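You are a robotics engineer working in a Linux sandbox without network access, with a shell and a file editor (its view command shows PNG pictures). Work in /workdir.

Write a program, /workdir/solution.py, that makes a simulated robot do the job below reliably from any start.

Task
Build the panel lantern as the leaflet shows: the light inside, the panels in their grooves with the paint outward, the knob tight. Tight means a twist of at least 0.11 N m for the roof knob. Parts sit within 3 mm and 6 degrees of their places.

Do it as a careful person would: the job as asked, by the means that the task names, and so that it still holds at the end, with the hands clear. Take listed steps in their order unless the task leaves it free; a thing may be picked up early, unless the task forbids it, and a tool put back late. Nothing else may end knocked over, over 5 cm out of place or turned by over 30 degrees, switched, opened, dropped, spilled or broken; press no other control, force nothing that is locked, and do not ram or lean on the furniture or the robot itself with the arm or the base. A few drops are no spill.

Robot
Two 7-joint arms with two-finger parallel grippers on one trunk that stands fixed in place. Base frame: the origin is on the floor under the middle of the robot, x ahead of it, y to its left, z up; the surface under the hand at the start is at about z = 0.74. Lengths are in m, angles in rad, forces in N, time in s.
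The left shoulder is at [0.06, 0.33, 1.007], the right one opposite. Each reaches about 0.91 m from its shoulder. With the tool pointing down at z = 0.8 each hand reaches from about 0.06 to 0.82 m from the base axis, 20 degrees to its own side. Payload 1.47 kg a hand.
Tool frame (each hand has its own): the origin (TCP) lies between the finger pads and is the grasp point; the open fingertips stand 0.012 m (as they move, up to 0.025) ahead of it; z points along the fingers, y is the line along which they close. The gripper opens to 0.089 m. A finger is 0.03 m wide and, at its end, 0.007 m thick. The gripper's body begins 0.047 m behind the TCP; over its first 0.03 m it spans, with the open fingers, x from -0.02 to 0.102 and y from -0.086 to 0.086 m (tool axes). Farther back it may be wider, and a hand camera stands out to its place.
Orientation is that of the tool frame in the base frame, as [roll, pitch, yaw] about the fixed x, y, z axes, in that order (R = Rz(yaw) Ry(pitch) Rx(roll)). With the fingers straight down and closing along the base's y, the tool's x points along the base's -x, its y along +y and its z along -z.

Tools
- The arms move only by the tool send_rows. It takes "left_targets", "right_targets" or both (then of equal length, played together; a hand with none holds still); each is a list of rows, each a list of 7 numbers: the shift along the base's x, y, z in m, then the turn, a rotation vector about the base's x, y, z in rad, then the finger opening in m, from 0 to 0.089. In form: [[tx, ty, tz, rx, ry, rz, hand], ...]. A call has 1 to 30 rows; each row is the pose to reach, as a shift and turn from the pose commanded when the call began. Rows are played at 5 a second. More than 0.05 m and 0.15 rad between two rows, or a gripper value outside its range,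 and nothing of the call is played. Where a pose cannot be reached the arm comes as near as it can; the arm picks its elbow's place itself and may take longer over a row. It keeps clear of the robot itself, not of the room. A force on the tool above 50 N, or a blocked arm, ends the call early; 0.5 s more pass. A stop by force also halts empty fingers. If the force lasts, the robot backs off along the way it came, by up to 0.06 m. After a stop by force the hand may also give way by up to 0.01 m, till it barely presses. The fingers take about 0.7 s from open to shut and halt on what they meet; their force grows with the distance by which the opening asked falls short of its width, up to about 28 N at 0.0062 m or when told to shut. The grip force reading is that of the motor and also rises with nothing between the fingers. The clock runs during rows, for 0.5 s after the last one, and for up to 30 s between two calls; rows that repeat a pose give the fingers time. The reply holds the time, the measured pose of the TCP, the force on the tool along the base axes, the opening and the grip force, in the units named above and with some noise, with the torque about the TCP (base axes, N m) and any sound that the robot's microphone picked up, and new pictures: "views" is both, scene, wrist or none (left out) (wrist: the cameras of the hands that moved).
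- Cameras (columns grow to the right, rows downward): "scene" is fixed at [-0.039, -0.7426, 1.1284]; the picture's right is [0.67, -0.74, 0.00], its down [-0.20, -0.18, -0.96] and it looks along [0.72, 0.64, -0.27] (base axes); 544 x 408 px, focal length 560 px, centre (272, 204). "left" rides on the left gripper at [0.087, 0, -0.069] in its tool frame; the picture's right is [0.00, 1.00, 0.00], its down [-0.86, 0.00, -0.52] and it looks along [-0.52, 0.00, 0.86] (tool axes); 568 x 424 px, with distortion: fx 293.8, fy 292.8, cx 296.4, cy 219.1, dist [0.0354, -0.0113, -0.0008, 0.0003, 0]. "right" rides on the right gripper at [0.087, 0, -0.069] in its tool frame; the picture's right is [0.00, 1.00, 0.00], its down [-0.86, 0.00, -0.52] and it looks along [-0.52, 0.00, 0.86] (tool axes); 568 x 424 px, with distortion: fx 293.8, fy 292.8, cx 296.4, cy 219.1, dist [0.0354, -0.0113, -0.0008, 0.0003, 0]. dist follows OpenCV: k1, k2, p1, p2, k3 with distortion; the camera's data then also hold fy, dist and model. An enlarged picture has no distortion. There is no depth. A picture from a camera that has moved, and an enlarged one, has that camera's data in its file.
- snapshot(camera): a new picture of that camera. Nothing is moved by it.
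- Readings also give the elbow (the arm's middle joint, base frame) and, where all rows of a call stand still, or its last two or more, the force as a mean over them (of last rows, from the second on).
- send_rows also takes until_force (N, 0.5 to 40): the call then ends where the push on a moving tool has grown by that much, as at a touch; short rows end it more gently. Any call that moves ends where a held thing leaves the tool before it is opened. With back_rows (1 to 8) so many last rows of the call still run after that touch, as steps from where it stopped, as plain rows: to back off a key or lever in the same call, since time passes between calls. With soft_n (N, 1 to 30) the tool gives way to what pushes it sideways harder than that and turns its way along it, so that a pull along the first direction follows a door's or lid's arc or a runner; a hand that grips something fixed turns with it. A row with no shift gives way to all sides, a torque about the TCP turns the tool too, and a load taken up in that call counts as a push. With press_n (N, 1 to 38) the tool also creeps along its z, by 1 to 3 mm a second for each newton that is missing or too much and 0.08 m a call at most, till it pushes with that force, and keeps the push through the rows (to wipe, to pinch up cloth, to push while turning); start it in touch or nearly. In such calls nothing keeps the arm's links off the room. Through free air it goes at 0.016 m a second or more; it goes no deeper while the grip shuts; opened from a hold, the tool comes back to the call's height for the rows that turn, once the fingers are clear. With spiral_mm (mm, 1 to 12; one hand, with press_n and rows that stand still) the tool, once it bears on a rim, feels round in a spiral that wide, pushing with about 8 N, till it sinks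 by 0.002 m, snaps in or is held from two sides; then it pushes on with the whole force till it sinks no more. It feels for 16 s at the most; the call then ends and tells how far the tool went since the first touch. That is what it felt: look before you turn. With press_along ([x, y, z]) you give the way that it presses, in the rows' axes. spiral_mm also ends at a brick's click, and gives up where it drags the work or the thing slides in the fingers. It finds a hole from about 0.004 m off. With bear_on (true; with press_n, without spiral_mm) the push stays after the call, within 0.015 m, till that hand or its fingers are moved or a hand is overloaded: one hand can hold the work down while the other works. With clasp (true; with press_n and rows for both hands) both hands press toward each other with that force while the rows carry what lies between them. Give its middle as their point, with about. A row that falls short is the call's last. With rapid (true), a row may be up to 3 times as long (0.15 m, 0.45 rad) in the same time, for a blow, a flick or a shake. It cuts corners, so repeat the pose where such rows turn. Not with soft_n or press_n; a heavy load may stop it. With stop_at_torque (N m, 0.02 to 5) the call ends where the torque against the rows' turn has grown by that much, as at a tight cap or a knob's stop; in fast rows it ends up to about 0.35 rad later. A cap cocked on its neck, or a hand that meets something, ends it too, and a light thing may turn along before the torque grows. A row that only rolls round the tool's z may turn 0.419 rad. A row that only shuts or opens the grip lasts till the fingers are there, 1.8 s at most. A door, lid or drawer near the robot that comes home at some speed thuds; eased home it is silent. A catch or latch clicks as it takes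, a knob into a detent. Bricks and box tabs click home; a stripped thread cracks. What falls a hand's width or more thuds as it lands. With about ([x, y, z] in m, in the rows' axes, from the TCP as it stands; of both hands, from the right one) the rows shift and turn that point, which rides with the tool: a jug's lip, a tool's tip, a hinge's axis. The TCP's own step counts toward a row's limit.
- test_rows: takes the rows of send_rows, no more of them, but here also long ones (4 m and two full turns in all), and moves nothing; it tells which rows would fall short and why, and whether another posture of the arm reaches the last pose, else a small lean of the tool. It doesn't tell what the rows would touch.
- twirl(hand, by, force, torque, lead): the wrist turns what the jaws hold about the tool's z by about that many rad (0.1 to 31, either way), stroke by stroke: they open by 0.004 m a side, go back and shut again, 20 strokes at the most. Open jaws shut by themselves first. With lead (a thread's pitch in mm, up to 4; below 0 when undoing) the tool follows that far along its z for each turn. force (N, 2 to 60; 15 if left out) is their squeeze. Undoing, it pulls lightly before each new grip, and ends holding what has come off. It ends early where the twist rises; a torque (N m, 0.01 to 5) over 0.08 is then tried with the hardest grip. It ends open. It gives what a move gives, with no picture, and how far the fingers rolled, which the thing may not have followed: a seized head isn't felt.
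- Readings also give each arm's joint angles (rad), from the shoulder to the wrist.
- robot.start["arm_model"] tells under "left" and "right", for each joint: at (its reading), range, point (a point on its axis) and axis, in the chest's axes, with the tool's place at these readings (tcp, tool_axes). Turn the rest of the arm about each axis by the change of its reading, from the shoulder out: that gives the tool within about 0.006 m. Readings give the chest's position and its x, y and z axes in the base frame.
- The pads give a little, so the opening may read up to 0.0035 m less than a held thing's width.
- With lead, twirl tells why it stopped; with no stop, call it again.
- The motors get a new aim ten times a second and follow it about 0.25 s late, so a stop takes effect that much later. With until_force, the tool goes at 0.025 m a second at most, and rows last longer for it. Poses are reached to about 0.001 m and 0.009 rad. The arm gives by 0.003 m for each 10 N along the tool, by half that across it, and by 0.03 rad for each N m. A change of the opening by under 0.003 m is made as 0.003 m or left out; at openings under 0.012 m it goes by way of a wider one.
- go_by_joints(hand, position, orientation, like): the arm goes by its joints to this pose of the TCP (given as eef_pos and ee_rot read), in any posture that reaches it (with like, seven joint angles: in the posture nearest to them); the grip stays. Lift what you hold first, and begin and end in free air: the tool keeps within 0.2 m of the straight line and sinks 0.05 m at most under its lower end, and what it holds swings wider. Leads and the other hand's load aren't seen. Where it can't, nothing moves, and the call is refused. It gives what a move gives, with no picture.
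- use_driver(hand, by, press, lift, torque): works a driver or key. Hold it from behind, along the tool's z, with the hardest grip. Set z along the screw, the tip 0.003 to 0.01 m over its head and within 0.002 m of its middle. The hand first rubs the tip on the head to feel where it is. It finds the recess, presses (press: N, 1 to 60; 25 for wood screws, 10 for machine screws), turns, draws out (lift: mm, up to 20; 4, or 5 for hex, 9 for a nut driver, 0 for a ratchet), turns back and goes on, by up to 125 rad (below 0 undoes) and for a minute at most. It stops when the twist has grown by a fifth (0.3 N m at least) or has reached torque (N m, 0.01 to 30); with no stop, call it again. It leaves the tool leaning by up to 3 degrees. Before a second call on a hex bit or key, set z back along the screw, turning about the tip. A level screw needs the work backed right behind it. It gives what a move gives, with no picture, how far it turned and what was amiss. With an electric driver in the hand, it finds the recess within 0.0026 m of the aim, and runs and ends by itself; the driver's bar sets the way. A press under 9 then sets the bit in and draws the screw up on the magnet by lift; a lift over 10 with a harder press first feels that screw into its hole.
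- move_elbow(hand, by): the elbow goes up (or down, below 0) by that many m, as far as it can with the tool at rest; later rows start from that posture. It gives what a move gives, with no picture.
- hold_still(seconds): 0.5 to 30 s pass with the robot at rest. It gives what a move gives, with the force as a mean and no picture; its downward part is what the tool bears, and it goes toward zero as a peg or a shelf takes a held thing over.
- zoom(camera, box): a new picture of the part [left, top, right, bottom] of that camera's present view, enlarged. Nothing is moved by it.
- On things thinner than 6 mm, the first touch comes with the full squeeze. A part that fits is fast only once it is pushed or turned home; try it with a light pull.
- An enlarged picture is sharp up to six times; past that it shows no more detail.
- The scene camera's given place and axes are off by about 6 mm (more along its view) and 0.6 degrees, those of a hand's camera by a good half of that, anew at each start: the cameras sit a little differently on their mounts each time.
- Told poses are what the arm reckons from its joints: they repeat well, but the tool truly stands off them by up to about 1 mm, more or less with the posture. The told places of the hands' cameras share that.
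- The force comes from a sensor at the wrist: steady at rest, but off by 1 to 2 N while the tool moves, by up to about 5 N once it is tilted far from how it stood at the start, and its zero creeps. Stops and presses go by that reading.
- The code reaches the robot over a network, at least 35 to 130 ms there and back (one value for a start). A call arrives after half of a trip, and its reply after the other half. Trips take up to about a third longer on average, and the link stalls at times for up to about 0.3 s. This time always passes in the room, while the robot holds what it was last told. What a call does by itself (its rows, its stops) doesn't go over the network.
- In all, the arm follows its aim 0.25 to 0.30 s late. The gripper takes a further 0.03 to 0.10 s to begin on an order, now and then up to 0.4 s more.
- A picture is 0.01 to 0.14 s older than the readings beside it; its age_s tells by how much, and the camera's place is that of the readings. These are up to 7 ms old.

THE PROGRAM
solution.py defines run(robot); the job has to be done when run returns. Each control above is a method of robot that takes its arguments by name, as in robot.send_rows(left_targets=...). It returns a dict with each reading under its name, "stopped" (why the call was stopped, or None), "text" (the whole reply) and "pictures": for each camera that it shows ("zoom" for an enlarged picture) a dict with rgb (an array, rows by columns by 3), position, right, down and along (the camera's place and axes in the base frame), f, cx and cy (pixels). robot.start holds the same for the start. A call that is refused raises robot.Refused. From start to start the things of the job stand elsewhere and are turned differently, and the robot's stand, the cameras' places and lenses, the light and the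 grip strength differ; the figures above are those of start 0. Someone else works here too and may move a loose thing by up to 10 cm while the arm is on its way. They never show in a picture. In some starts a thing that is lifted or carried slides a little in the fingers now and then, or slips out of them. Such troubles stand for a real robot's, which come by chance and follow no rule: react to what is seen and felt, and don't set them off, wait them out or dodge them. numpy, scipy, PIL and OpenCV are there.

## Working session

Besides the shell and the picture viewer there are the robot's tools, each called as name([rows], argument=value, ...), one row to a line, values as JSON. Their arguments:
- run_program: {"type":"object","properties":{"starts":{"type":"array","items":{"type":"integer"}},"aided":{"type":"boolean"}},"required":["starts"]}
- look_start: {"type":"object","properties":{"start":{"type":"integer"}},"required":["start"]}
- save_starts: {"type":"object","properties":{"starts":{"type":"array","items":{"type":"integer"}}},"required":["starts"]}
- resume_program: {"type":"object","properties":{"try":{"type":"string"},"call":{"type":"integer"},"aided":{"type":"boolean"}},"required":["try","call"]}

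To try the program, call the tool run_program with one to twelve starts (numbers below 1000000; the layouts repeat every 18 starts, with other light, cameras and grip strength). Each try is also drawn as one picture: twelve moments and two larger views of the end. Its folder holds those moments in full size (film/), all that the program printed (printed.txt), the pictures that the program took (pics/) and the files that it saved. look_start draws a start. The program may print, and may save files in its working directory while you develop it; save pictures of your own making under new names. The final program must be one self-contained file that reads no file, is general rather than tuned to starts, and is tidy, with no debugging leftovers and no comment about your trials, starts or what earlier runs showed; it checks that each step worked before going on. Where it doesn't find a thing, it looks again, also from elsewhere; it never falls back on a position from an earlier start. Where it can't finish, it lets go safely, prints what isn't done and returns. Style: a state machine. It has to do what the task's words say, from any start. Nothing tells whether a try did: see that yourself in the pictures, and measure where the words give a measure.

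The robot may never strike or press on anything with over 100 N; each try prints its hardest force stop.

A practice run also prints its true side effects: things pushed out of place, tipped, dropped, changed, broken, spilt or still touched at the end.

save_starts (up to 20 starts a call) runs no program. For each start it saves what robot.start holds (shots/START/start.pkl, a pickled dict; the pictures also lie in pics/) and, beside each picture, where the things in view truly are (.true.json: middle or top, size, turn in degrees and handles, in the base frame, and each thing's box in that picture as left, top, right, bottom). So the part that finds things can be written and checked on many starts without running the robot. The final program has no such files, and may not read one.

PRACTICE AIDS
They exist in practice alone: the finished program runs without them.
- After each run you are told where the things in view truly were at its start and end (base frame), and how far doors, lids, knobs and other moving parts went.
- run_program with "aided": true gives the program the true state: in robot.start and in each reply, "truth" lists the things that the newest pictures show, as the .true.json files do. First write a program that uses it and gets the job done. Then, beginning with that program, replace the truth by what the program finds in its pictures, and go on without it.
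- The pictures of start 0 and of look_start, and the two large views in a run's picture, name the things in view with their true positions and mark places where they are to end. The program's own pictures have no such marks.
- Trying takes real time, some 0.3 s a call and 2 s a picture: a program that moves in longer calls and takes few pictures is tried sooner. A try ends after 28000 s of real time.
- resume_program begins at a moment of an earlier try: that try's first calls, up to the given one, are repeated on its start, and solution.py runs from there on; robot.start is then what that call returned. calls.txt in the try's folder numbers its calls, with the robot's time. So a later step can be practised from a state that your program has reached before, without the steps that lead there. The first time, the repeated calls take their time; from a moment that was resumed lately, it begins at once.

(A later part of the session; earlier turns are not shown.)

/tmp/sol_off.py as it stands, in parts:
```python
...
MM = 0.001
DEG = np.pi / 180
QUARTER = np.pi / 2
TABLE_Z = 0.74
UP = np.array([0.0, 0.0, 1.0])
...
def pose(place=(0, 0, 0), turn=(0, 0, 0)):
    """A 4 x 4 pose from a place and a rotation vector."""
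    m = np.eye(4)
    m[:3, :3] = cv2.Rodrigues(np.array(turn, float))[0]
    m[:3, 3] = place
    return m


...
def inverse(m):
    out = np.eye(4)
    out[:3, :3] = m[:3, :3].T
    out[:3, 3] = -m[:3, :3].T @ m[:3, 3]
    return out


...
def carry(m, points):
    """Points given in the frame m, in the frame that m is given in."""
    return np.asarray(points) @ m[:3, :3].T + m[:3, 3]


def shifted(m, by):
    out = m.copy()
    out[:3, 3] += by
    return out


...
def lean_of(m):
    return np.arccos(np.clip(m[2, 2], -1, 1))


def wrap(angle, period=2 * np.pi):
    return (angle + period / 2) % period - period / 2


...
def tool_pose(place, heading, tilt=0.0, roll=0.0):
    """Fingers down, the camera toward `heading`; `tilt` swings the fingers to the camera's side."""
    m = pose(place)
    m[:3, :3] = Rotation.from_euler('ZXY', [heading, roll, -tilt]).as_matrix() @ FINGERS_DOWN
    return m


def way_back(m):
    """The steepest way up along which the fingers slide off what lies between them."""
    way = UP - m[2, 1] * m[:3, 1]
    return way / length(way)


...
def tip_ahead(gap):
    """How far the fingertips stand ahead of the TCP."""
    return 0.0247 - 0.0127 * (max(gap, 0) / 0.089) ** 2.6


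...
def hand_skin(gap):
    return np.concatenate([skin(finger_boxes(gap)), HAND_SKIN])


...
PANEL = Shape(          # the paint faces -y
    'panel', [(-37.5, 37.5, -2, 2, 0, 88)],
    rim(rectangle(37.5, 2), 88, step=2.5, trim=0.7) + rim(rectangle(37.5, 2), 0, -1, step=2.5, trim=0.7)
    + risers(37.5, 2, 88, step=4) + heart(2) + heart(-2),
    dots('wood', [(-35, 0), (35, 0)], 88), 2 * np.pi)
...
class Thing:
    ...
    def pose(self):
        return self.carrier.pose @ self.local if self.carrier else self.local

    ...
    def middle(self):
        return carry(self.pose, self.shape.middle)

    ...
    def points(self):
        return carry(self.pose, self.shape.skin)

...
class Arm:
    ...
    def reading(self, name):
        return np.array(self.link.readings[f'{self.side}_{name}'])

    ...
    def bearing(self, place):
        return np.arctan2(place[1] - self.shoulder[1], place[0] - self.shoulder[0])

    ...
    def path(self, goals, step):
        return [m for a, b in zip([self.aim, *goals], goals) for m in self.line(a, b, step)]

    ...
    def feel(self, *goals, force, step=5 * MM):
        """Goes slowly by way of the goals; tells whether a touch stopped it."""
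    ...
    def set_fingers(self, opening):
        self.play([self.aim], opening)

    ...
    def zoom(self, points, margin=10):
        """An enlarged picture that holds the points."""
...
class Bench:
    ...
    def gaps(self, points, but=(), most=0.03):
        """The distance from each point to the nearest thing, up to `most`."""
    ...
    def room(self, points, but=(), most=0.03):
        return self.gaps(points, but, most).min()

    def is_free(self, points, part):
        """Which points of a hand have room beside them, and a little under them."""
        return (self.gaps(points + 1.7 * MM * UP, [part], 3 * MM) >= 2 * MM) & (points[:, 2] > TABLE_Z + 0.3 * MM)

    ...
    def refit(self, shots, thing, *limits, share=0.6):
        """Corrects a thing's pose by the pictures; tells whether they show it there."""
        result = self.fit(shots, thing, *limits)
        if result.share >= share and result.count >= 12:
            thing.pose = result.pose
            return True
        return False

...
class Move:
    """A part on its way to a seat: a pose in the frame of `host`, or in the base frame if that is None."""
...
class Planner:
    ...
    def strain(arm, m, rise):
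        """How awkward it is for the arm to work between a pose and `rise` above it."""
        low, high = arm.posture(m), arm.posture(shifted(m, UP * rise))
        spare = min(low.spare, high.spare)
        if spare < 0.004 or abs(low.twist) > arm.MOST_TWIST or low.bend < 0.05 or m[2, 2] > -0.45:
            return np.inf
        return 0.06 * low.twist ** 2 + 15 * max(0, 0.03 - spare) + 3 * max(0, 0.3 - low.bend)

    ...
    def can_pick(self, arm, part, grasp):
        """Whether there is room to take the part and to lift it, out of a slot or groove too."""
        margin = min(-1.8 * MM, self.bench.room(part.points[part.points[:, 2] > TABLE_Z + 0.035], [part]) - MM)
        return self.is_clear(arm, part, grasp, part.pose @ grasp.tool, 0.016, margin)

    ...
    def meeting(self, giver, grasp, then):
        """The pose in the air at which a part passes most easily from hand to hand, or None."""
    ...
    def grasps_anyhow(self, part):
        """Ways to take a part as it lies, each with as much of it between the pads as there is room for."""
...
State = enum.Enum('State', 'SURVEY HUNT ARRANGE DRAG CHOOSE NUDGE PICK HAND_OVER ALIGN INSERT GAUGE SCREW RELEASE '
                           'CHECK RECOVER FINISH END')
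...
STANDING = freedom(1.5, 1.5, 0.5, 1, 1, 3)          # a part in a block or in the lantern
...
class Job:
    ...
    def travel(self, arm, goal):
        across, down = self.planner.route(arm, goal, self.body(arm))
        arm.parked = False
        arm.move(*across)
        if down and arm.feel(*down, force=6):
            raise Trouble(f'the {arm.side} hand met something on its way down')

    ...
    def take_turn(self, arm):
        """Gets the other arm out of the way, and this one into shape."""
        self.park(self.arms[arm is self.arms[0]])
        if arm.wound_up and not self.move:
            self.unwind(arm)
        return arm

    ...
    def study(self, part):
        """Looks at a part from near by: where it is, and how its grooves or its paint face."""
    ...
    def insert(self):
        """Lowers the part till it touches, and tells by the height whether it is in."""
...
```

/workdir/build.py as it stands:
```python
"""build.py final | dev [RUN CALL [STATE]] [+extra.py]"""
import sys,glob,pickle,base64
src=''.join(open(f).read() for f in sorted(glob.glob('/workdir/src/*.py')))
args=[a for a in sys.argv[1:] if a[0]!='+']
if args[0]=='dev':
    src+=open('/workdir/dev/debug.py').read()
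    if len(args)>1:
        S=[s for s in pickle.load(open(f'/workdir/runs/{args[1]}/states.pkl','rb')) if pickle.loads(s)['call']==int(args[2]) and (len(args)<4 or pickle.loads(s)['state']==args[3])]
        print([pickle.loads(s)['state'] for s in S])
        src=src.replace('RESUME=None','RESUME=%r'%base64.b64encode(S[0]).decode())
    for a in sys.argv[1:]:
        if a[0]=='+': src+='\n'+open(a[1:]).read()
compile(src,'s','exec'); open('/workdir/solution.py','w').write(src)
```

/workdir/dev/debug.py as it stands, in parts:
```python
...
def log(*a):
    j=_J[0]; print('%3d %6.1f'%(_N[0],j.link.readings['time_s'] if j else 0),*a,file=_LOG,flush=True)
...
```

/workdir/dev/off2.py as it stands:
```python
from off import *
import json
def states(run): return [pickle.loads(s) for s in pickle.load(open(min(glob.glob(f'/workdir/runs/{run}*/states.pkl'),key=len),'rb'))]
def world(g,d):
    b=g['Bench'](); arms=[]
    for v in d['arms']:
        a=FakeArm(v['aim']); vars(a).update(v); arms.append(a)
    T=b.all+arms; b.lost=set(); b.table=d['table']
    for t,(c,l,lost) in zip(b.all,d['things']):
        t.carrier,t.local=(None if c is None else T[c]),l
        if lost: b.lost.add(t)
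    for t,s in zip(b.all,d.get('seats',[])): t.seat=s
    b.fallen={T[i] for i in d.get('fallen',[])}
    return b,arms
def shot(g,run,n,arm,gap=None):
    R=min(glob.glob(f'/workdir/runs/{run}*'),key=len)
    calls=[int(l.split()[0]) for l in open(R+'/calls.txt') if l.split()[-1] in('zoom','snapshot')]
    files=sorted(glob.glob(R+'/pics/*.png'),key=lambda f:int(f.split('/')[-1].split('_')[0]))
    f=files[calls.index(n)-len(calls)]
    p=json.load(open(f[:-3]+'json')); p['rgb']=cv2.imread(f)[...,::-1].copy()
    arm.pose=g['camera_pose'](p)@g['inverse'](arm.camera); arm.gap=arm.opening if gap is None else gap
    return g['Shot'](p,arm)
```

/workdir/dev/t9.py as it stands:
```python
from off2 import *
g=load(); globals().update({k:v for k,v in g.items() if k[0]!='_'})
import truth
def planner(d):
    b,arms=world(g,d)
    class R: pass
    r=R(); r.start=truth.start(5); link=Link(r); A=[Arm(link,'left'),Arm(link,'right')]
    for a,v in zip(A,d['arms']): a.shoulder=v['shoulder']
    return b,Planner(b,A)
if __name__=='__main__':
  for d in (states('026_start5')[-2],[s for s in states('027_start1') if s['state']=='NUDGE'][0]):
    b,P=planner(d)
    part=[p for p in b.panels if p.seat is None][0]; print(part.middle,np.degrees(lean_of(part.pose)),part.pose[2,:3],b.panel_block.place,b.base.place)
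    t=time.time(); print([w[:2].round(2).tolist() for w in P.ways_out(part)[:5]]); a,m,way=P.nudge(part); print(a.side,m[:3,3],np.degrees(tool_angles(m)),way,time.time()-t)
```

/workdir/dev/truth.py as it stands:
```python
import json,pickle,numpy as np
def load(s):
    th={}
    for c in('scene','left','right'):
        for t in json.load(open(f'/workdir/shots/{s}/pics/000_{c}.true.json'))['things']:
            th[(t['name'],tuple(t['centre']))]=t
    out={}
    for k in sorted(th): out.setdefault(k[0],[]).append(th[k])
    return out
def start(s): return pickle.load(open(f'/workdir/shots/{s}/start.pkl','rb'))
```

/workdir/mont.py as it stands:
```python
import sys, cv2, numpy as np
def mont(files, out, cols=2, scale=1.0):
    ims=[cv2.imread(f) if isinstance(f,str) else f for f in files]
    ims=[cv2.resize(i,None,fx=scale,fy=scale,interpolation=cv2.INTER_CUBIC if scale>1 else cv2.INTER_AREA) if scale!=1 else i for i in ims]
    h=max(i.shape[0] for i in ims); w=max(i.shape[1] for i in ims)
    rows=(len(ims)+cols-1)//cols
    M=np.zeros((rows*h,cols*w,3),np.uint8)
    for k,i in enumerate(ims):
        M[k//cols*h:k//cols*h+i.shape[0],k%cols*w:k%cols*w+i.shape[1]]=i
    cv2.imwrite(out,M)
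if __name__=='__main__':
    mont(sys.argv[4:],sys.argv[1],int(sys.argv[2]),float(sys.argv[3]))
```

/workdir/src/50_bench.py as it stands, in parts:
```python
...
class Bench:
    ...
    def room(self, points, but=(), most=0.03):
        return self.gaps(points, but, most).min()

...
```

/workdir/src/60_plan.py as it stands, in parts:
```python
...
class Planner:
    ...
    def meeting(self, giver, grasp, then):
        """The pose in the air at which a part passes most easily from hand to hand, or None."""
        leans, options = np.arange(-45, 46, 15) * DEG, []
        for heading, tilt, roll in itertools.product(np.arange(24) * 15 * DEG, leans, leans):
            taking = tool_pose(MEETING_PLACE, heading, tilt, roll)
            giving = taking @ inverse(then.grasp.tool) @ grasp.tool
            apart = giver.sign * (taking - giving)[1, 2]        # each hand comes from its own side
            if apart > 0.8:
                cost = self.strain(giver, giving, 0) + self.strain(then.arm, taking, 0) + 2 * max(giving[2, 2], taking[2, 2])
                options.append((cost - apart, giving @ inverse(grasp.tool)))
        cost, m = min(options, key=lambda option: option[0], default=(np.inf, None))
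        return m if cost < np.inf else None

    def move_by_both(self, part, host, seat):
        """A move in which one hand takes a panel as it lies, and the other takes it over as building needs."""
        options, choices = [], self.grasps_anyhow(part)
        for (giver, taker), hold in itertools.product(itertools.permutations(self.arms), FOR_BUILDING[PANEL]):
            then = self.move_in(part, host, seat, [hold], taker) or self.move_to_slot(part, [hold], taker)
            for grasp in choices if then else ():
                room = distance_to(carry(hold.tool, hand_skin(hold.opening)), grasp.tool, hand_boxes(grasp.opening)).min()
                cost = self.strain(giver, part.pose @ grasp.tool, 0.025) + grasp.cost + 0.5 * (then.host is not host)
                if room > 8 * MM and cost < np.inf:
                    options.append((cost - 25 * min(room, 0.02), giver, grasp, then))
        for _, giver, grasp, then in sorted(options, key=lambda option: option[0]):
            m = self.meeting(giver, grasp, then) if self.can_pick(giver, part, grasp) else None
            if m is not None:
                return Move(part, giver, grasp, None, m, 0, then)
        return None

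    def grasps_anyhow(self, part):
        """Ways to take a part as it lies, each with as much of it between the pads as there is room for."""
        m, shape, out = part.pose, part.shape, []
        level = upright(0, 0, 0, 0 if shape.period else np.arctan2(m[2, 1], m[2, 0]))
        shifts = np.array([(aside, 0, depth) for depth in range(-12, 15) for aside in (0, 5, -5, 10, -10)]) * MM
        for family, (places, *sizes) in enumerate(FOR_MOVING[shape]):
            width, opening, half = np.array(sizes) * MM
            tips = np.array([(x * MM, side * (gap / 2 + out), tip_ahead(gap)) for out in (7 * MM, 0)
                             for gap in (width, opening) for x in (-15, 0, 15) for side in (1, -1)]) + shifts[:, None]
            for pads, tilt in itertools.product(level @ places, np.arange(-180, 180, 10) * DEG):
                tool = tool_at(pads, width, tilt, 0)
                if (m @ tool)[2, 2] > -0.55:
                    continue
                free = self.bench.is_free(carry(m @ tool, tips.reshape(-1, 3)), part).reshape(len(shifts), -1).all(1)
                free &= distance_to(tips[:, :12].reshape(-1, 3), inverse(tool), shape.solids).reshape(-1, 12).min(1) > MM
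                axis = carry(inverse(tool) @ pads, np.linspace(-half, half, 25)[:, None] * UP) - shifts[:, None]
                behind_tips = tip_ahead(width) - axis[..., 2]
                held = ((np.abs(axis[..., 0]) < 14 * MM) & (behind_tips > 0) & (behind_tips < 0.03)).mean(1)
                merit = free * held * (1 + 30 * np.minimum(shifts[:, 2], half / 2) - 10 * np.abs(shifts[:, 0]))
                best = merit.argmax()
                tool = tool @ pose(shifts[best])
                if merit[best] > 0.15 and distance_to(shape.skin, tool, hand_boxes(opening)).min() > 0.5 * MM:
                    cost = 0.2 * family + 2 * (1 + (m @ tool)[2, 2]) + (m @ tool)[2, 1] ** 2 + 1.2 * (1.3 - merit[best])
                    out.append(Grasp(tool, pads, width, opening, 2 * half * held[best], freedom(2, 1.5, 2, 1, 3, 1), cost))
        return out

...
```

```bash
cd /workdir; python3 - <<'E'
import sys; sys.path.insert(0,'dev'); from ed import *
sub(B,"return self.gaps(points, but, most).min()","return self.gaps(points, but, most).min(initial=most)")
E
cd dev; python3 t12.py
```

```text
start0 401 mid [578 115 764] lean 90: l w75 z18 HAND>base give [ 75 -45   0] take [165   0 -45] 0.8s
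start0 438 mid [501 261 742] lean 90: l w75 z18 HAND>base give [ 90 -45   0] take [ 0  0 45] 1.0s
start1 445 mid [590  73 764] lean 90: r w75 z18 HAND>base give [-75 -45   0] take [-165    0   45] 1.0s
start1 506 mid [595 106 763] lean 90: l w75 z18 HAND>base give [ 90 -45   0] take [ 0  0 45] 0.7s
start1 553 mid [541 219 742] lean 90: l w75 z18 HAND>base give [ 75 -45   0] take [165   0 -45] 1.0s
start10 351 mid [565 144 762] lean 105: l w75 z44 HAND>base give [ 75 -55   0] take [165   0 -45] 2.5s
start10 526 mid [608 123 763] lean 90: l w75 z70 HAND>base give [ 75 -45   0] take [165   0 -45] 0.9s
start10 610 mid [481 121 742] lean 90: l w75 z18 HAND>base give [ 75 -45   0] take [165   0 -45] 1.0s
start12 523 mid [619 -18 799] lean 90: l w4 z44 table [482.  82.] 9.1s
start12 556 mid [ 584 -235  742] lean 90: r w75 z70 HAND>base give [90 45  0] take [  0   0 -45] 1.4s
start12 725 mid [614 139 797] lean 12: l w4 z74 base 0.1s
start12 782 mid [519 220 743] lean 89: r w75 z18 HAND>base give [90 45  0] take [  0   0 -45] 1.2s
start13 274 mid [668 -42 754] lean 100: NONE 2.2s
start13 334 mid [ 538 -240  742] lean 90: r w75 z70 HAND>base give [90 45  0] take [  0   0 -45] 1.6s
start13 445 mid [685 -94 742] lean 90: r w75 z18 HAND>base give [-90 -45   0] take [  0   0 -45] 1.8s
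start13 653 mid [558 142 754] lean 106: l w75 z44 HAND>base give [ 80 -55  30] take [135  45 -45] 4.6s
start14 245 mid [527  92 754] lean 97: NONE 5.3s
start14 403 mid [506 115 742] lean 90: NONE 1.9s
start14 518 mid [463 285 742] lean 90: l w75 z44 HAND>panel give [-94  44 -11] take [165  15 -45] 1.4s
start15 468 mid [569  73 794] lean 38: l w75 z18 table [438. 231.] 7.4s
start15 503 mid [495 222 742] lean 90: r w75 z18 HAND>base give [-90 -45   0] take [  0   0 -45] 1.2s
start15 585 mid [467 121 760] lean 113: l w75 z18 HAND>base give [ 80 -55  30] take [135  45 -45] 6.4s
start15 695 mid [541  49 764] lean 89: NONE 2.4s
start15 742 mid [619  36 766] lean 90: l w75 z18 HAND>base give [ 75 -35   0] take [165   0 -45] 1.9s
start15 793 mid [476 152 743] lean 91: l w75 z18 HAND>base give [-94  44 -11] take [165  15 -45] 1.0s
start15 828 mid [484  69 764] lean 89: r w75 z18 HAND>base give [-90 -45   0] take [  0   0 -45] 1.6s
start15 938 mid [518 193 743] lean 90: l w75 z18 HAND>base give [-94  44 -11] take [165  15 -45] 1.4s
start17 261 mid [493  40 742] lean 90: r w75 z70 HAND>base give [94 44 11] take [-165   15   45] 1.0s
start17 458 mid [658 124 764] lean 89: l w75 z44 HAND>base give [ 75 -45   0] take [165   0 -45] 0.8s
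start17 505 mid [481 220 742] lean 90: r w75 z44 HAND>base give [90 45  0] take [  0   0 -45] 1.1s
start6 319 mid [609  94 757] lean 73: NONE 6.4s
start6 405 mid [554 186 764] lean 90: l w75 z44 HAND>base give [-94  44 -11] take [165  15 -45] 0.7s
start7 375 mid [593 139 764] lean 90: l w75 z44 HAND>base give [ 75 -45   0] take [165   0 -45] 0.8s
start7 415 mid [500 101 742] lean 90: l w75 z44 HAND>base give [ 75 -45   0] take [165   0 -45] 0.9s
start7 511 mid [483 281 742] lean 90: l w75 z70 HAND>base give [-94  44 -11] take [165  15 -45] 1.0s
start7 620 mid [509 238 756] lean 108: l w75 z44 HAND>base give [ 80 -55  30] take [135  45 -45] 1.7s
start8 362 mid [ 550 -132  742] lean 90: l w75 z70 HAND>base give [-94  44 -11] take [165  15 -45] 1.1s
start8 432 mid [720 255 742] lean 90: l w75 z70 HAND>base give [-94  44 -11] take [165  15 -45] 1.0s
start8 570 mid [662 262 742] lean 90: l w75 z70 table [450. -88.] 1.2s
start8 926 mid [572 191 799] lean 13: l w4 z74 base 0.0s
start8 1023 mid [711  42 754] lean 105: NONE 1.6s
start9 448 mid [686  79 754] lean 74: NONE 1.9s
```

```bash
cd /workdir; cat > dev/one.py <<'E'
_ck=Job.check
def _check(self):
    r=_ck(self); log('STOP AFTER CHECK'); return State.END
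Job.check=_check
E
python3 build.py dev 028_start17 261 CHOOSE +dev/one.py
```

```text
['CHOOSE']
```

resume_program(try="028_start17", call=261, aided=true)

```text
start 17: the program ran to its end; ended at 504 s after 45 calls; force stops 0; side effects: none; picture: runs/029_start17/film.png
truly, at the start (base frame, m): lantern base middle [0.64, -0.065, 0.751], turned 141.0 degrees; battery tea light middle [0.492, 0.015, 0.758], turned 73.0 degrees; grooved post middle [0.664, -0.227, 0.806], turned -116.0 degrees; grooved post middle [0.638, -0.281, 0.806], turned 64.0 degrees; grooved post middle [0.718, -0.253, 0.806], turned -26.0 degrees; grooved post middle [0.692, -0.307, 0.806], turned 154.0 degrees; poured panel middle [0.573, 0.098, 0.792], turned -72.0 degrees; poured panel middle [0.618, 0.112, 0.792], turned -72.0 degrees; poured panel middle [0.658, 0.125, 0.792], turned -72.0 degrees; poured panel middle [0.703, 0.14, 0.792], turned -72.0 degrees; lantern roof middle [0.502, -0.364, 0.76], turned 43.0 degrees; roof knob middle [0.695, -0.388, 0.754], turned 4.0 degrees; slotted block middle [0.638, 0.119, 0.751], turned -72.0 degrees
truly, at the end (base frame, m): lantern base middle [0.562, -0.059, 0.751], turned 132.0 degrees; battery tea light middle [0.561, -0.059, 0.774], turned 54.0 degrees; grooved post middle [0.565, 0.002, 0.806], turned -138.0 degrees; grooved post middle [0.623, -0.062, 0.806], turned 132.0 degrees; grooved post middle [0.559, -0.12, 0.806], turned 43.0 degrees; grooved post middle [0.501, -0.056, 0.806], turned -48.0 degrees; poured panel middle [0.595, -0.031, 0.806], turned 132.0 degrees; poured panel middle [0.532, -0.027, 0.806], turned -138.0 degrees; poured panel middle [0.659, 0.125, 0.792],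 turned -72.0 degrees; poured panel middle [0.702, 0.139, 0.792], turned -72.0 degrees; lantern roof middle [0.502, -0.364, 0.76], turned 43.0 degrees; roof knob middle [0.695, -0.388, 0.754], turned 4.0 degrees; slotted block middle [0.638, 0.118, 0.751], turned -72.0 degrees; post block middle [0.678, -0.267, 0.752], turned -116.0 degrees; lantern leaflet middle [0.875, -0.099, 0.873], turned -86.0 degrees
```

```bash
cd /workdir; cut -c1-200 runs/029_start17/log.txt | sed -n 1,52p | sed 's/Tz [^ ]* //; s/h\/t\/r //'
```

```text
261  417.6 CHOOSE panel 2 
262  421.9    send r 17  at 379.8 -420.5 1079.7 -0.1 30.2 0.2 F [-0.2  0.   1. ] gap 88.8 q3 -0.2 q5 0.0 q6 0.9/1.0 q7 -0.3/0.3 
263  425.0    send l 12  at 453.4 62.5 958.1 -34.2 30.1 0.1 F [0.8 0.7 0.7] gap 0.0 q3 0.1 q5 0.0 q6 0.3/0.3 q7 -0.0/0.0 
264  425.0     fit panel [264] share 0.95 n 91 d (-0.13 0.01 -0.10 | 0.09 -0.64 0.32) at 535.5 28.9 742.4 T -0.0 -0.3 -0.1 y1 t90
264  425.0     PAINT bare 1.00 n 336 eye 0.324
264  425.0     PAINT T -0.0 -0.3 -0.1 y1 t90
264  425.0    PLAN panel lean 90 to hand left then base w 75 ov 26
264  425.0 PICK panel 2 right panel try 0
265  429.6    send l 12  at 379.7 420.3 1079.3 -0.1 30.2 0.1 F [0.8 0.3 0.4] gap 0.0 q3 -0.3 q5 -0.2 q6 1.0/1.0 q7 -0.1/-0.3 
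266  434.6    send r 22  at 463.8 28.2 904.8 158.2 1.1 0.9 F [-0.8 -0.1  1.4] gap 86.0 q3 -0.1 q5 0.0 q6 1.0/1.0 q7 -2.1/2.0 
267  435.6    send r 2  at 467.3 48.0 896.6 165.3 -0.2 0.7 F [-0.2  0.   1.1] gap 86.0 q3 -0.0 q5 0.0 q6 1.0/1.0 q7 -2.1/2.1 
268  440.2    send r 20 until_f=6 at 468.1 48.1 797.5 165.2 -0.2 0.7 F [-0.6 -0.1  1.3] gap 86.0 q3 -0.1 q5 0.0 q6 0.8/0.8 q7 -2.1/2.1 
269  440.2     fit panel [269] share 0.91 n 152 d (0.40 -0.40 0.38 | 0.05 0.62 -0.59) at 535.0 28.6 742.0 T 0.6 0.4 0.4 y0 t90
270  442.8    send r 9 until_f=6 at 467.2 46.0 756.9 165.7 -0.3 0.1 F [-0.2 -0.1  1.3] gap 86.0 q3 -0.0 q5 0.0 q6 0.7/0.7 q7 -2.2/2.1 
271  444.8    send r 9 until_f=3 at 467.3 46.7 753.4 165.7 -0.3 -0.0 F [-0.2 -0.6  2. ] gap 86.0 q3 -0.0 q5 0.0 q6 0.7/0.7 q7 -2.2/2.1 STOP row 7 (right hand): the force on the tool chan
272  445.8    send r 2  at 466.9 46.2 756.8 165.7 -0.3 0.1 F [-0.3 -0.4  1.1] gap 86.0 q3 -0.0 q5 0.0 q6 0.7/0.7 q7 -2.2/2.1 
273  447.5    send r 1  at 467.1 46.5 757.8 165.8 -0.3 0.0 F [-0.3 -0.4  1.6] gap 74.7 q3 -0.0 q5 0.0 q6 0.7/0.7 q7 -2.2/2.1 
274  448.9    send r 4  at 466.5 46.1 779.6 165.8 -0.3 0.0 F [-0.1 -0.4  0.9] gap 74.7 q3 -0.0 q5 0.0 q6 0.7/0.7 q7 -2.2/2.1 
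274  448.9 ALIGN panel 2 right panel try 0
274  448.9 HAND_OVER panel 2 right panel try 0
275  453.2    send r 18  at 451.0 -22.6 1031.5 94.5 44.2 10.7 F [-0.6 -0.3  0.8] gap 74.7 q3 -0.1 q5 0.9 q6 1.2/1.0 q7 -1.6/1.0 
276  453.2     fit panel [276] share 0.90 n 138 d (0.07 1.24 -1.25 | 0.03 -0.31 -0.10) at 442.9 -64.0 972.0 T -0.3 1.1 -0.0 y-0 t47
277  458.6    send l 23  at 453.5 84.8 1096.5 -158.0 16.3 43.2 F [0.2 1.  0.6] gap 22.1 q3 -1.1 q5 -0.1 q6 0.9/1.1 q7 -2.3/-2.3 
278  459.6    send l 2  at 456.8 70.4 1097.1 -164.9 15.6 44.9 F [-0.3  1.   0.6] gap 22.1 q3 -1.2 q5 -0.1 q6 1.0/1.1 q7 -2.3/-2.4 
279  461.0    send l 4  at 451.8 25.9 1056.4 -164.7 15.6 44.9 F [-0.4  0.9  0.7] gap 22.1 q3 -1.3 q5 -0.1 q6 0.8/0.9 q7 -2.4/-2.4 
280  461.0     fit panel [280] share 0.75 n 57 d (-0.32 -1.24 0.33 | -0.27 0.03 -0.62) at 443.4 -63.0 971.5 T -0.9 0.2 0.3 y0 t47
281  464.1    send l 8 until_f=4 at 448.7 -1.6 1029.1 -165.8 14.9 44.8 F [-0.4  1.2  0.8] gap 22.1 q3 -1.3 q5 -0.1 q6 0.7/0.7 q7 -2.4/-2.4 
282  465.1    send l 1  at 449.6 -1.5 1029.4 -165.4 15.1 44.9 F [0.  0.1 1.5] gap 3.9 q3 -1.4 q5 -0.1 q6 0.7/0.7 q7 -2.4/-2.4 
283  466.1    send r 1  at 451.5 -22.5 1031.6 94.3 44.1 10.5 F [-0.4 -0.2  1.2] gap 85.6 q3 -0.1 q5 0.9 q6 1.2/1.0 q7 -1.6/1.0 
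284  467.7    send r 5  at 466.3 -77.3 1088.7 94.3 44.1 10.5 F [-0.3 -0.1  1. ] gap 85.6 q3 -0.2 q5 0.8 q6 1.4/1.3 q7 -1.6/1.0 
284  467.7 ALIGN panel 2 left panel try 0
285  471.2    send r 14  at 379.7 -420.6 1080.2 0.1 30.0 -0.0 F [-0.2  0.2  1.2] gap 85.6 q3 -0.0 q5 0.2 q6 1.0/1.0 q7 -0.5/0.3 
286  473.6    send l 9  at 532.6 -27.4 967.4 -137.9 0.1 0.2 F [-0.1 -0.2  0.5] gap 3.9 q3 -2.1 q5 -0.5 q6 1.3/1.2 q7 -1.4/-1.8 
287  473.6     fit panel [287] share 0.97 n 29 d (-1.28 -0.43 -0.48 | -0.30 0.62 -0.00) at 533.6 -26.3 882.4 T -0.4 -1.4 0.6 y-0 t0
287  473.6     fit base [287] share 0.92 n 418 d (-1.00 -0.83 1.33 | 0.00 0.00 -0.61) at 560.8 -58.9 741.3 T 1.2 -0.1 -1.3 y1 t0
287  473.6     fit post [287] share 0.92 n 60 d (-0.07 -0.04 0.01 | 0.06 0.00 0.02) at 500.0 -55.2 749.3 T 1.0 -0.8 -1.3 y1 t0
288  475.6    send l 5 until_f=4 at 531.3 -27.1 942.5 -138.4 0.9 0.5 F [ 0.  -0.2  0.5] gap 3.9 q3 -2.1 q5 -0.6 q6 1.3/1.2 q7 -1.4/-1.8 
289  475.6     fit panel [289] share 0.95 n 20 d (-0.20 -0.54 -0.06 | -0.09 0.19 -0.03) at 531.5 -26.6 857.4 T -0.5 -1.5 0.6 y0 t1
289  475.6     fit base [289] share 0.89 n 391 d (-0.20 -0.61 1.50 | 0.00 0.00 -0.04) at 560.2 -59.2 741.5 T 1.8 0.2 -1.5 y1 t0
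289  475.6     fit post [289] share 0.98 n 60 d (-0.05 -0.06 -0.00 | 0.05 -0.00 0.03) at 499.4 -55.4 749.5 T 1.6 -0.6 -1.5 y1 t0
290  477.2    send l 3  at 531.2 -27.1 940.3 -138.4 0.9 0.5 F [0.3 0.  0.4] gap 3.9 q3 -2.1 q5 -0.6 q6 1.3/1.2 q7 -1.4/-1.8 
291  478.4    send l 3  at 531.4 -27.9 941.2 -138.4 0.9 0.5 F [ 0.  -0.1  0.4] gap 3.9 q3 -2.1 q5 -0.6 q6 1.3/1.2 q7 -1.4/-1.8 
292  479.6    send l 3  at 531.4 -27.2 940.4 -137.9 1.3 0.3 F [-0.1 -0.2  0.6] gap 3.9 q3 -2.1 q5 -0.6 q6 1.3/1.2 q7 -1.4/-1.8 
293  480.8    send l 3  at 531.2 -27.4 940.4 -138.4 0.9 0.5 F [ 0.  -0.1  0.7] gap 3.9 q3 -2.1 q5 -0.6 q6 1.3/1.2 q7 -1.4/-1.8 
294  482.0    send l 3  at 531.8 -26.3 940.7 -138.4 1.3 0.3 F [-0.3  0.   0.8] gap 3.9 q3 -2.0 q5 -0.6 q6 1.3/1.2 q7 -1.4/-1.8 
295  483.2    send l 3  at 531.8 -27.1 940.6 -138.4 0.8 0.7 F [-0.1  0.   0.5] gap 3.9 q3 -2.0 q5 -0.6 q6 1.3/1.2 q7 -1.4/-1.8 
296  484.4    send l 3  at 531.6 -27.2 940.5 -138.4 0.8 0.7 F [-0.2 -0.1  0.6] gap 3.9 q3 -2.0 q5 -0.6 q6 1.3/1.2 q7 -1.4/-1.8 
297  485.6    send l 3  at 531.6 -26.8 940.7 -138.4 1.2 0.5 F [ 0.1 -0.2  0.2] gap 3.9 q3 -2.0 q5 -0.6 q6 1.3/1.2 q7 -1.4/-1.8 
298  486.8    send l 3  at 531.7 -27.1 940.9 -138.4 1.2 0.6 F [-0.2 -0.2  0.5] gap 3.9 q3 -2.0 q5 -0.6 q6 1.3/1.2 q7 -1.4/-1.8 
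299  488.0    send l 3  at 531.4 -27.4 940.8 -138.4 0.6 0.3 F [ 0.  -0.1  0.5] gap 3.9 q3 -2.0 q5 -0.6 q6 1.3/1.2 q7 -1.4/-1.8 
300  488.0     fit panel [300] share 0.95 n 22 d (0.03 0.24 0.17 | -0.23 -0.08 -0.11) at 531.9 -26.5 855.9 T -1.0 -1.2 0.1 y1 t1
300  488.0     fit base [300] share 0.91 n 395 d (0.23 0.20 1.60 | 0.00 0.00 0.01) at 560.5 -59.2 741.6 T 1.5 0.2 -1.6 y1 t0
```

```bash
cd /workdir; python3 - <<'E'
import sys; sys.path.insert(0,'dev'); from ed import *
sub(P,'''"""The pose in the air at which a part passes most easily from hand to hand, or None."""''','''"""The cost and the move that bring a part to where in the air it passes most easily from hand to hand."""''')
sub(P,'''                options.append((cost - apart, giving @ inverse(grasp.tool)))
        cost, m = min(options, key=lambda option: option[0], default=(np.inf, None))
        return m if cost < np.inf else None
''','''                options.append((3 * cost - apart, giving @ inverse(grasp.tool)))
        cost, m = min(options, key=lambda option: option[0], default=(np.inf, None))
        return cost, Move(then.part, giver, grasp, None, m, 0, then)
''')
sub(P,"+ 2 * max(giving[2, 2], taking[2, 2])","+ max(giving[2, 2], taking[2, 2])")
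cut(P,"        for _, giver, grasp, then in sorted(options","    def grasps_anyhow",'''        best, least = None, np.inf
        fits = (option for option in sorted(options, key=lambda option: option[0]) if self.can_pick(option[1], part, option[2]))
        for cost, giver, grasp, then in itertools.islice(fits, 16):
            more, move = self.meeting(giver, grasp, then)
            if cost + more < least:
                best, least = move, cost + more
        return best

''')
sub(P,"cost - 25 * min(room, 0.02)","cost + 4 * abs(grasp.pads[2, 3] - PANEL.middle[2])")
E
cat > dev/t13.py <<'E'
from t9 import *
import os
for run,call in (('028_start13',274),('028_start14',245),('028_start14',403),('028_start15',695),('028_start6',319),('028_start8',1023),('028_start9',448),('028_start12',523),('028_start15',468)):
    d=[s for s in states(run) if s['call']==call and s['state']=='CHOOSE'][0]; b,P=planner(d)
    part=[p for p in b.panels if p.carrier is None and p not in b.lost and lean_of(p.pose)>10*DEG][-1]
    part.pose=shifted(part.pose,max(0,TABLE_Z-part.points[:,2].min())*UP)
    G=P.grasps_anyhow(part); ok=[(a,k) for a in P.arms for k in G if P.strain(a,part.pose@k.tool,.025)<np.inf]
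    hand=[(a,k) for a,k in ok if all(b.is_free(carry(shifted(part.pose@k.tool,s*way_back(part.pose@k.tool)),hand_skin(k.opening)),part).all() for s in (0,.015,.03))]
    cp=[(a,k) for a,k in hand if P.can_pick(a,part,k)]
    print(run,call,part.middle.round(3),'grasps',len(G),'reach',len(ok),'hand free',len(hand),'pick',len(cp),'room %.1f'%(b.room(part.points,[part])*1000),'lifted',[round(b.room(part.points+h*UP,[part])*1000,1) for h in(.03,.06,.09,.12)])
E
cd dev; python3 t13.py
```

```text
028_start13 274 [ 0.668 -0.042  0.754] grasps 6 reach 8 hand free 0 pick 0 room -0.1 lifted [np.float64(2.6), np.float64(2.4), np.float64(3.0), np.float64(22.0)]
028_start14 245 [0.527 0.092 0.754] grasps 40 reach 40 hand free 0 pick 0 room -0.0 lifted [np.float64(8.4), np.float64(12.7), np.float64(12.7), np.float64(27.3)]
028_start14 403 [0.506 0.115 0.742] grasps 4 reach 5 hand free 0 pick 0 room -4.5 lifted [np.float64(8.3), np.float64(29.2), np.float64(29.2), np.float64(30.0)]
028_start15 695 [0.541 0.049 0.764] grasps 16 reach 24 hand free 0 pick 0 room -0.5 lifted [np.float64(11.7), np.float64(11.6), np.float64(11.6), np.float64(26.8)]
028_start6 319 [0.609 0.094 0.757] grasps 64 reach 90 hand free 4 pick 0 room -0.8 lifted [np.float64(2.5), np.float64(2.5), np.float64(16.3), np.float64(21.0)]
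028_start8 1023 [0.711 0.042 0.754] grasps 24 reach 4 hand free 0 pick 0 room 2.0 lifted [np.float64(15.1), np.float64(15.0), np.float64(15.0), np.float64(28.6)]
028_start9 448 [0.686 0.079 0.754] grasps 28 reach 12 hand free 0 pick 0 room 0.3 lifted [np.float64(3.1), np.float64(3.0), np.float64(3.8), np.float64(22.4)]
028_start12 523 [ 0.619 -0.018  0.799] grasps 88 reach 75 hand free 8 pick 8 room -1.6 lifted [np.float64(-0.1), np.float64(0.0), np.float64(0.6), np.float64(25.6)]
028_start15 468 [0.569 0.073 0.794] grasps 96 reach 60 hand free 29 pick 11 room -4.0 lifted [np.float64(3.4), np.float64(21.6), np.float64(30.0), np.float64(30.0)]
```

```bash
cd /workdir; cat > dev/x7.py <<'E'
def _choose(self):
    b=self.bench; part=[p for p in b.panels if p.carrier is None and lean_of(p.pose)>1][0]
    self.study(part); arm=self.take_turn(self.arms[0]); arm.opening=0.0
    up=part.pose[:3,2]; head=np.arctan2(up[1],up[0]); br=arm.bearing(part.place)
    if abs(wrap(head-br))>QUARTER: head+=np.pi
    m=tool_pose((0,0,0),head,25*DEG); pts=carry(m,np.array([(x*MM,0,tip_ahead(0)) for x in(15,-15)])); low=pts[pts[:,2].argmin()]
    ahead=np.array([np.cos(head),np.sin(head),0])
    m=shifted(m,(carry(part.pose,(0,0,47*MM))-3*MM*ahead)*(1,1,0)+TABLE_Z*UP-low)
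    self.travel(arm,shifted(m,0.012*UP)); s=arm.zoom(part.points); b.refit([s],part,STANDING,2.5*MM)
    arm.feel(shifted(m,-5*MM*UP),force=3,step=MM); log('CORNER above table %.1f'%((arm.pose-m)[2,3]*1000))
    arm.move(shifted(arm.aim,0.5*MM*UP))
    arm.feel(shifted(arm.aim,-0.03*ahead),force=4); s=arm.zoom(part.points,40); b.refit([s],part,STANDING,2.5*MM)
    arm.feel(shifted(arm.aim,0.002*ahead),force=4)
    for o in (0.008,0.016,0.022,0.028):
        arm.set_fingers(o); log('grip',arm.reading('grasp_force'))
    arm.move(shifted(arm.aim,0.04*UP),step=0.01); s=arm.zoom(part.points,40); b.refit([s],part,STANDING,2.5*MM)
    return State.END
Job.choose=_choose
E
python3 build.py dev 028_start17 261 CHOOSE +dev/x7.py
```

```text
['CHOOSE']
```

resume_program(try="028_start17", call=261, aided=true)

```text
start 17: the program ran to its end; ended at 448 s after 17 calls; force stops 0; side effects: lantern panel is still touched; picture: runs/030_start17/film.png
truly, at the start (base frame, m): lantern base middle [0.64, -0.065, 0.751], turned 141.0 degrees; battery tea light middle [0.492, 0.015, 0.758], turned 73.0 degrees; grooved post middle [0.664, -0.227, 0.806], turned -116.0 degrees; grooved post middle [0.638, -0.281, 0.806], turned 64.0 degrees; grooved post middle [0.718, -0.253, 0.806], turned -26.0 degrees; grooved post middle [0.692, -0.307, 0.806], turned 154.0 degrees; poured panel middle [0.573, 0.098, 0.792], turned -72.0 degrees; poured panel middle [0.618, 0.112, 0.792], turned -72.0 degrees; poured panel middle [0.658, 0.125, 0.792], turned -72.0 degrees; poured panel middle [0.703, 0.14, 0.792], turned -72.0 degrees; lantern roof middle [0.502, -0.364, 0.76], turned 43.0 degrees; roof knob middle [0.695, -0.388, 0.754], turned 4.0 degrees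; slotted block middle [0.638, 0.119, 0.751], turned -72.0 degrees
truly, at the end (base frame, m): lantern base middle [0.562, -0.059, 0.751], turned 132.0 degrees; battery tea light middle [0.561, -0.059, 0.774], turned 54.0 degrees; grooved post middle [0.565, 0.002, 0.806], turned -138.0 degrees; grooved post middle [0.623, -0.062, 0.806], turned 132.0 degrees; grooved post middle [0.559, -0.12, 0.806], turned 42.0 degrees; grooved post middle [0.501, -0.056, 0.806], turned -48.0 degrees; poured panel middle [0.595, -0.031, 0.806], turned 132.0 degrees; poured panel middle [0.469, 0.047, 0.782], turned -105.0 degrees; poured panel middle [0.659, 0.125, 0.792], turned -72.0 degrees; poured panel middle [0.702, 0.139, 0.792], turned -72.0 degrees; lantern roof middle [0.502, -0.364, 0.76], turned 43.0 degrees; roof knob middle [0.695, -0.388, 0.754], turned 4.0 degrees; slotted block middle [0.638, 0.118, 0.751], turned -72.0 degrees; post block middle [0.678, -0.267, 0.752], turned -116.0 degrees; lantern leaflet middle [0.875, -0.099, 0.873], turned -86.0 degrees
```

```bash
cd /workdir; cut -c1-200 runs/030_start17/log.txt | sed -n 7,52p | sed 's/Tz [^ ]* //; s/h\/t\/r //; s/ q3.*q7 [^ ]*//'
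```

```text
266  433.8    send l 30 until_f=6 at 490.1 40.4 780.6 -15.0 25.4 0.1 F [0.7 0.6 0.8] gap 0.0 
267  433.8     fit panel [267] share 1.00 n 35 d (0.25 -0.23 -0.01 | 0.13 -0.01 0.10) at 535.7 28.5 742.2 T -0.2 0.1 0.1 y1 t90
268  437.6    send l 17 until_f=3 at 490.3 41.1 768.3 -15.0 25.4 0.1 F [0.8 0.1 0.7] gap 0.0 STOP row 16 (left hand): the force on the tool change
268  437.6 CORNER above table -0.4
269  438.6    send l 2  at 490.5 41.1 768.3 -15.0 25.4 0.1 F [0.8 0.2 0.7] gap 0.0 
270  440.4    send l 6 until_f=4 at 461.1 48.7 768.9 -15.0 25.5 -0.0 F [0.9 0.3 0.6] gap 0.0 
271  440.4     fit panel [271] share 0.38 n 97 d (0.38 -0.01 0.30 | -0.14 -0.18 0.05) at 535.3 28.2 742.2 T -22.9 6.3 0.0 y0 t90
272  442.1    send l 1 until_f=4 at 462.6 47.9 768.4 -15.0 25.4 0.1 F [0.6 0.5 0.2] gap 0.0 
273  443.1    send l 1  at 462.6 47.7 768.7 -15.0 25.0 -0.3 F [0.5 0.  1. ] gap 8.0 
273  443.1 grip 0.1
274  444.1    send l 1  at 462.9 48.1 768.9 -15.1 25.2 -0.1 F [1.  0.6 0.9] gap 16.1 
274  444.1 grip 0.3
275  445.1    send l 1  at 462.8 48.1 768.8 -15.1 25.2 -0.1 F [0.5 0.4 0.3] gap 21.6 
275  445.1 grip 0.0
276  446.1    send l 1  at 462.8 48.1 768.9 -15.1 25.2 -0.1 F [0.5 0.4 0.1] gap 28.1 
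276  446.1 grip 0.0
277  447.7    send l 5  at 462.8 48.7 808.3 -14.9 25.2 -0.1 F [0.7 0.1 0.3] gap 28.1 
278  447.7     fit panel [278] share 0.11 n 98 d (0.33 -0.04 -0.86 | 0.16 1.00 0.00) at 536.5 27.9 742.2 T -24.8 8.4 40.3 y-1 t89
278  447.7 END real 58 cpu 3
```

```bash
cd /workdir; ls runs/030_start17/pics runs/030_start17/film | tr '\n' ' '; python3 mont.py /tmp/m.png 2 1.5 $(ls runs/030_start17/pics/*.png | tail -2)
```

```text
runs/030_start17/film: 00_418s.png 01_418s.png 02_418s.png 03_440s.png 04_440s.png 05_440s.png 06_440s.png 07_440s.png 08_440s.png 09_448s.png 10_448s.png 11_448s.png  runs/030_start17/pics: 302_zoom.json 302_zoom.png 305_zoom.json 305_zoom.png 308_zoom.json 308_zoom.png 313_zoom.json 313_zoom.png 320_zoom.json 320_zoom.png 
```

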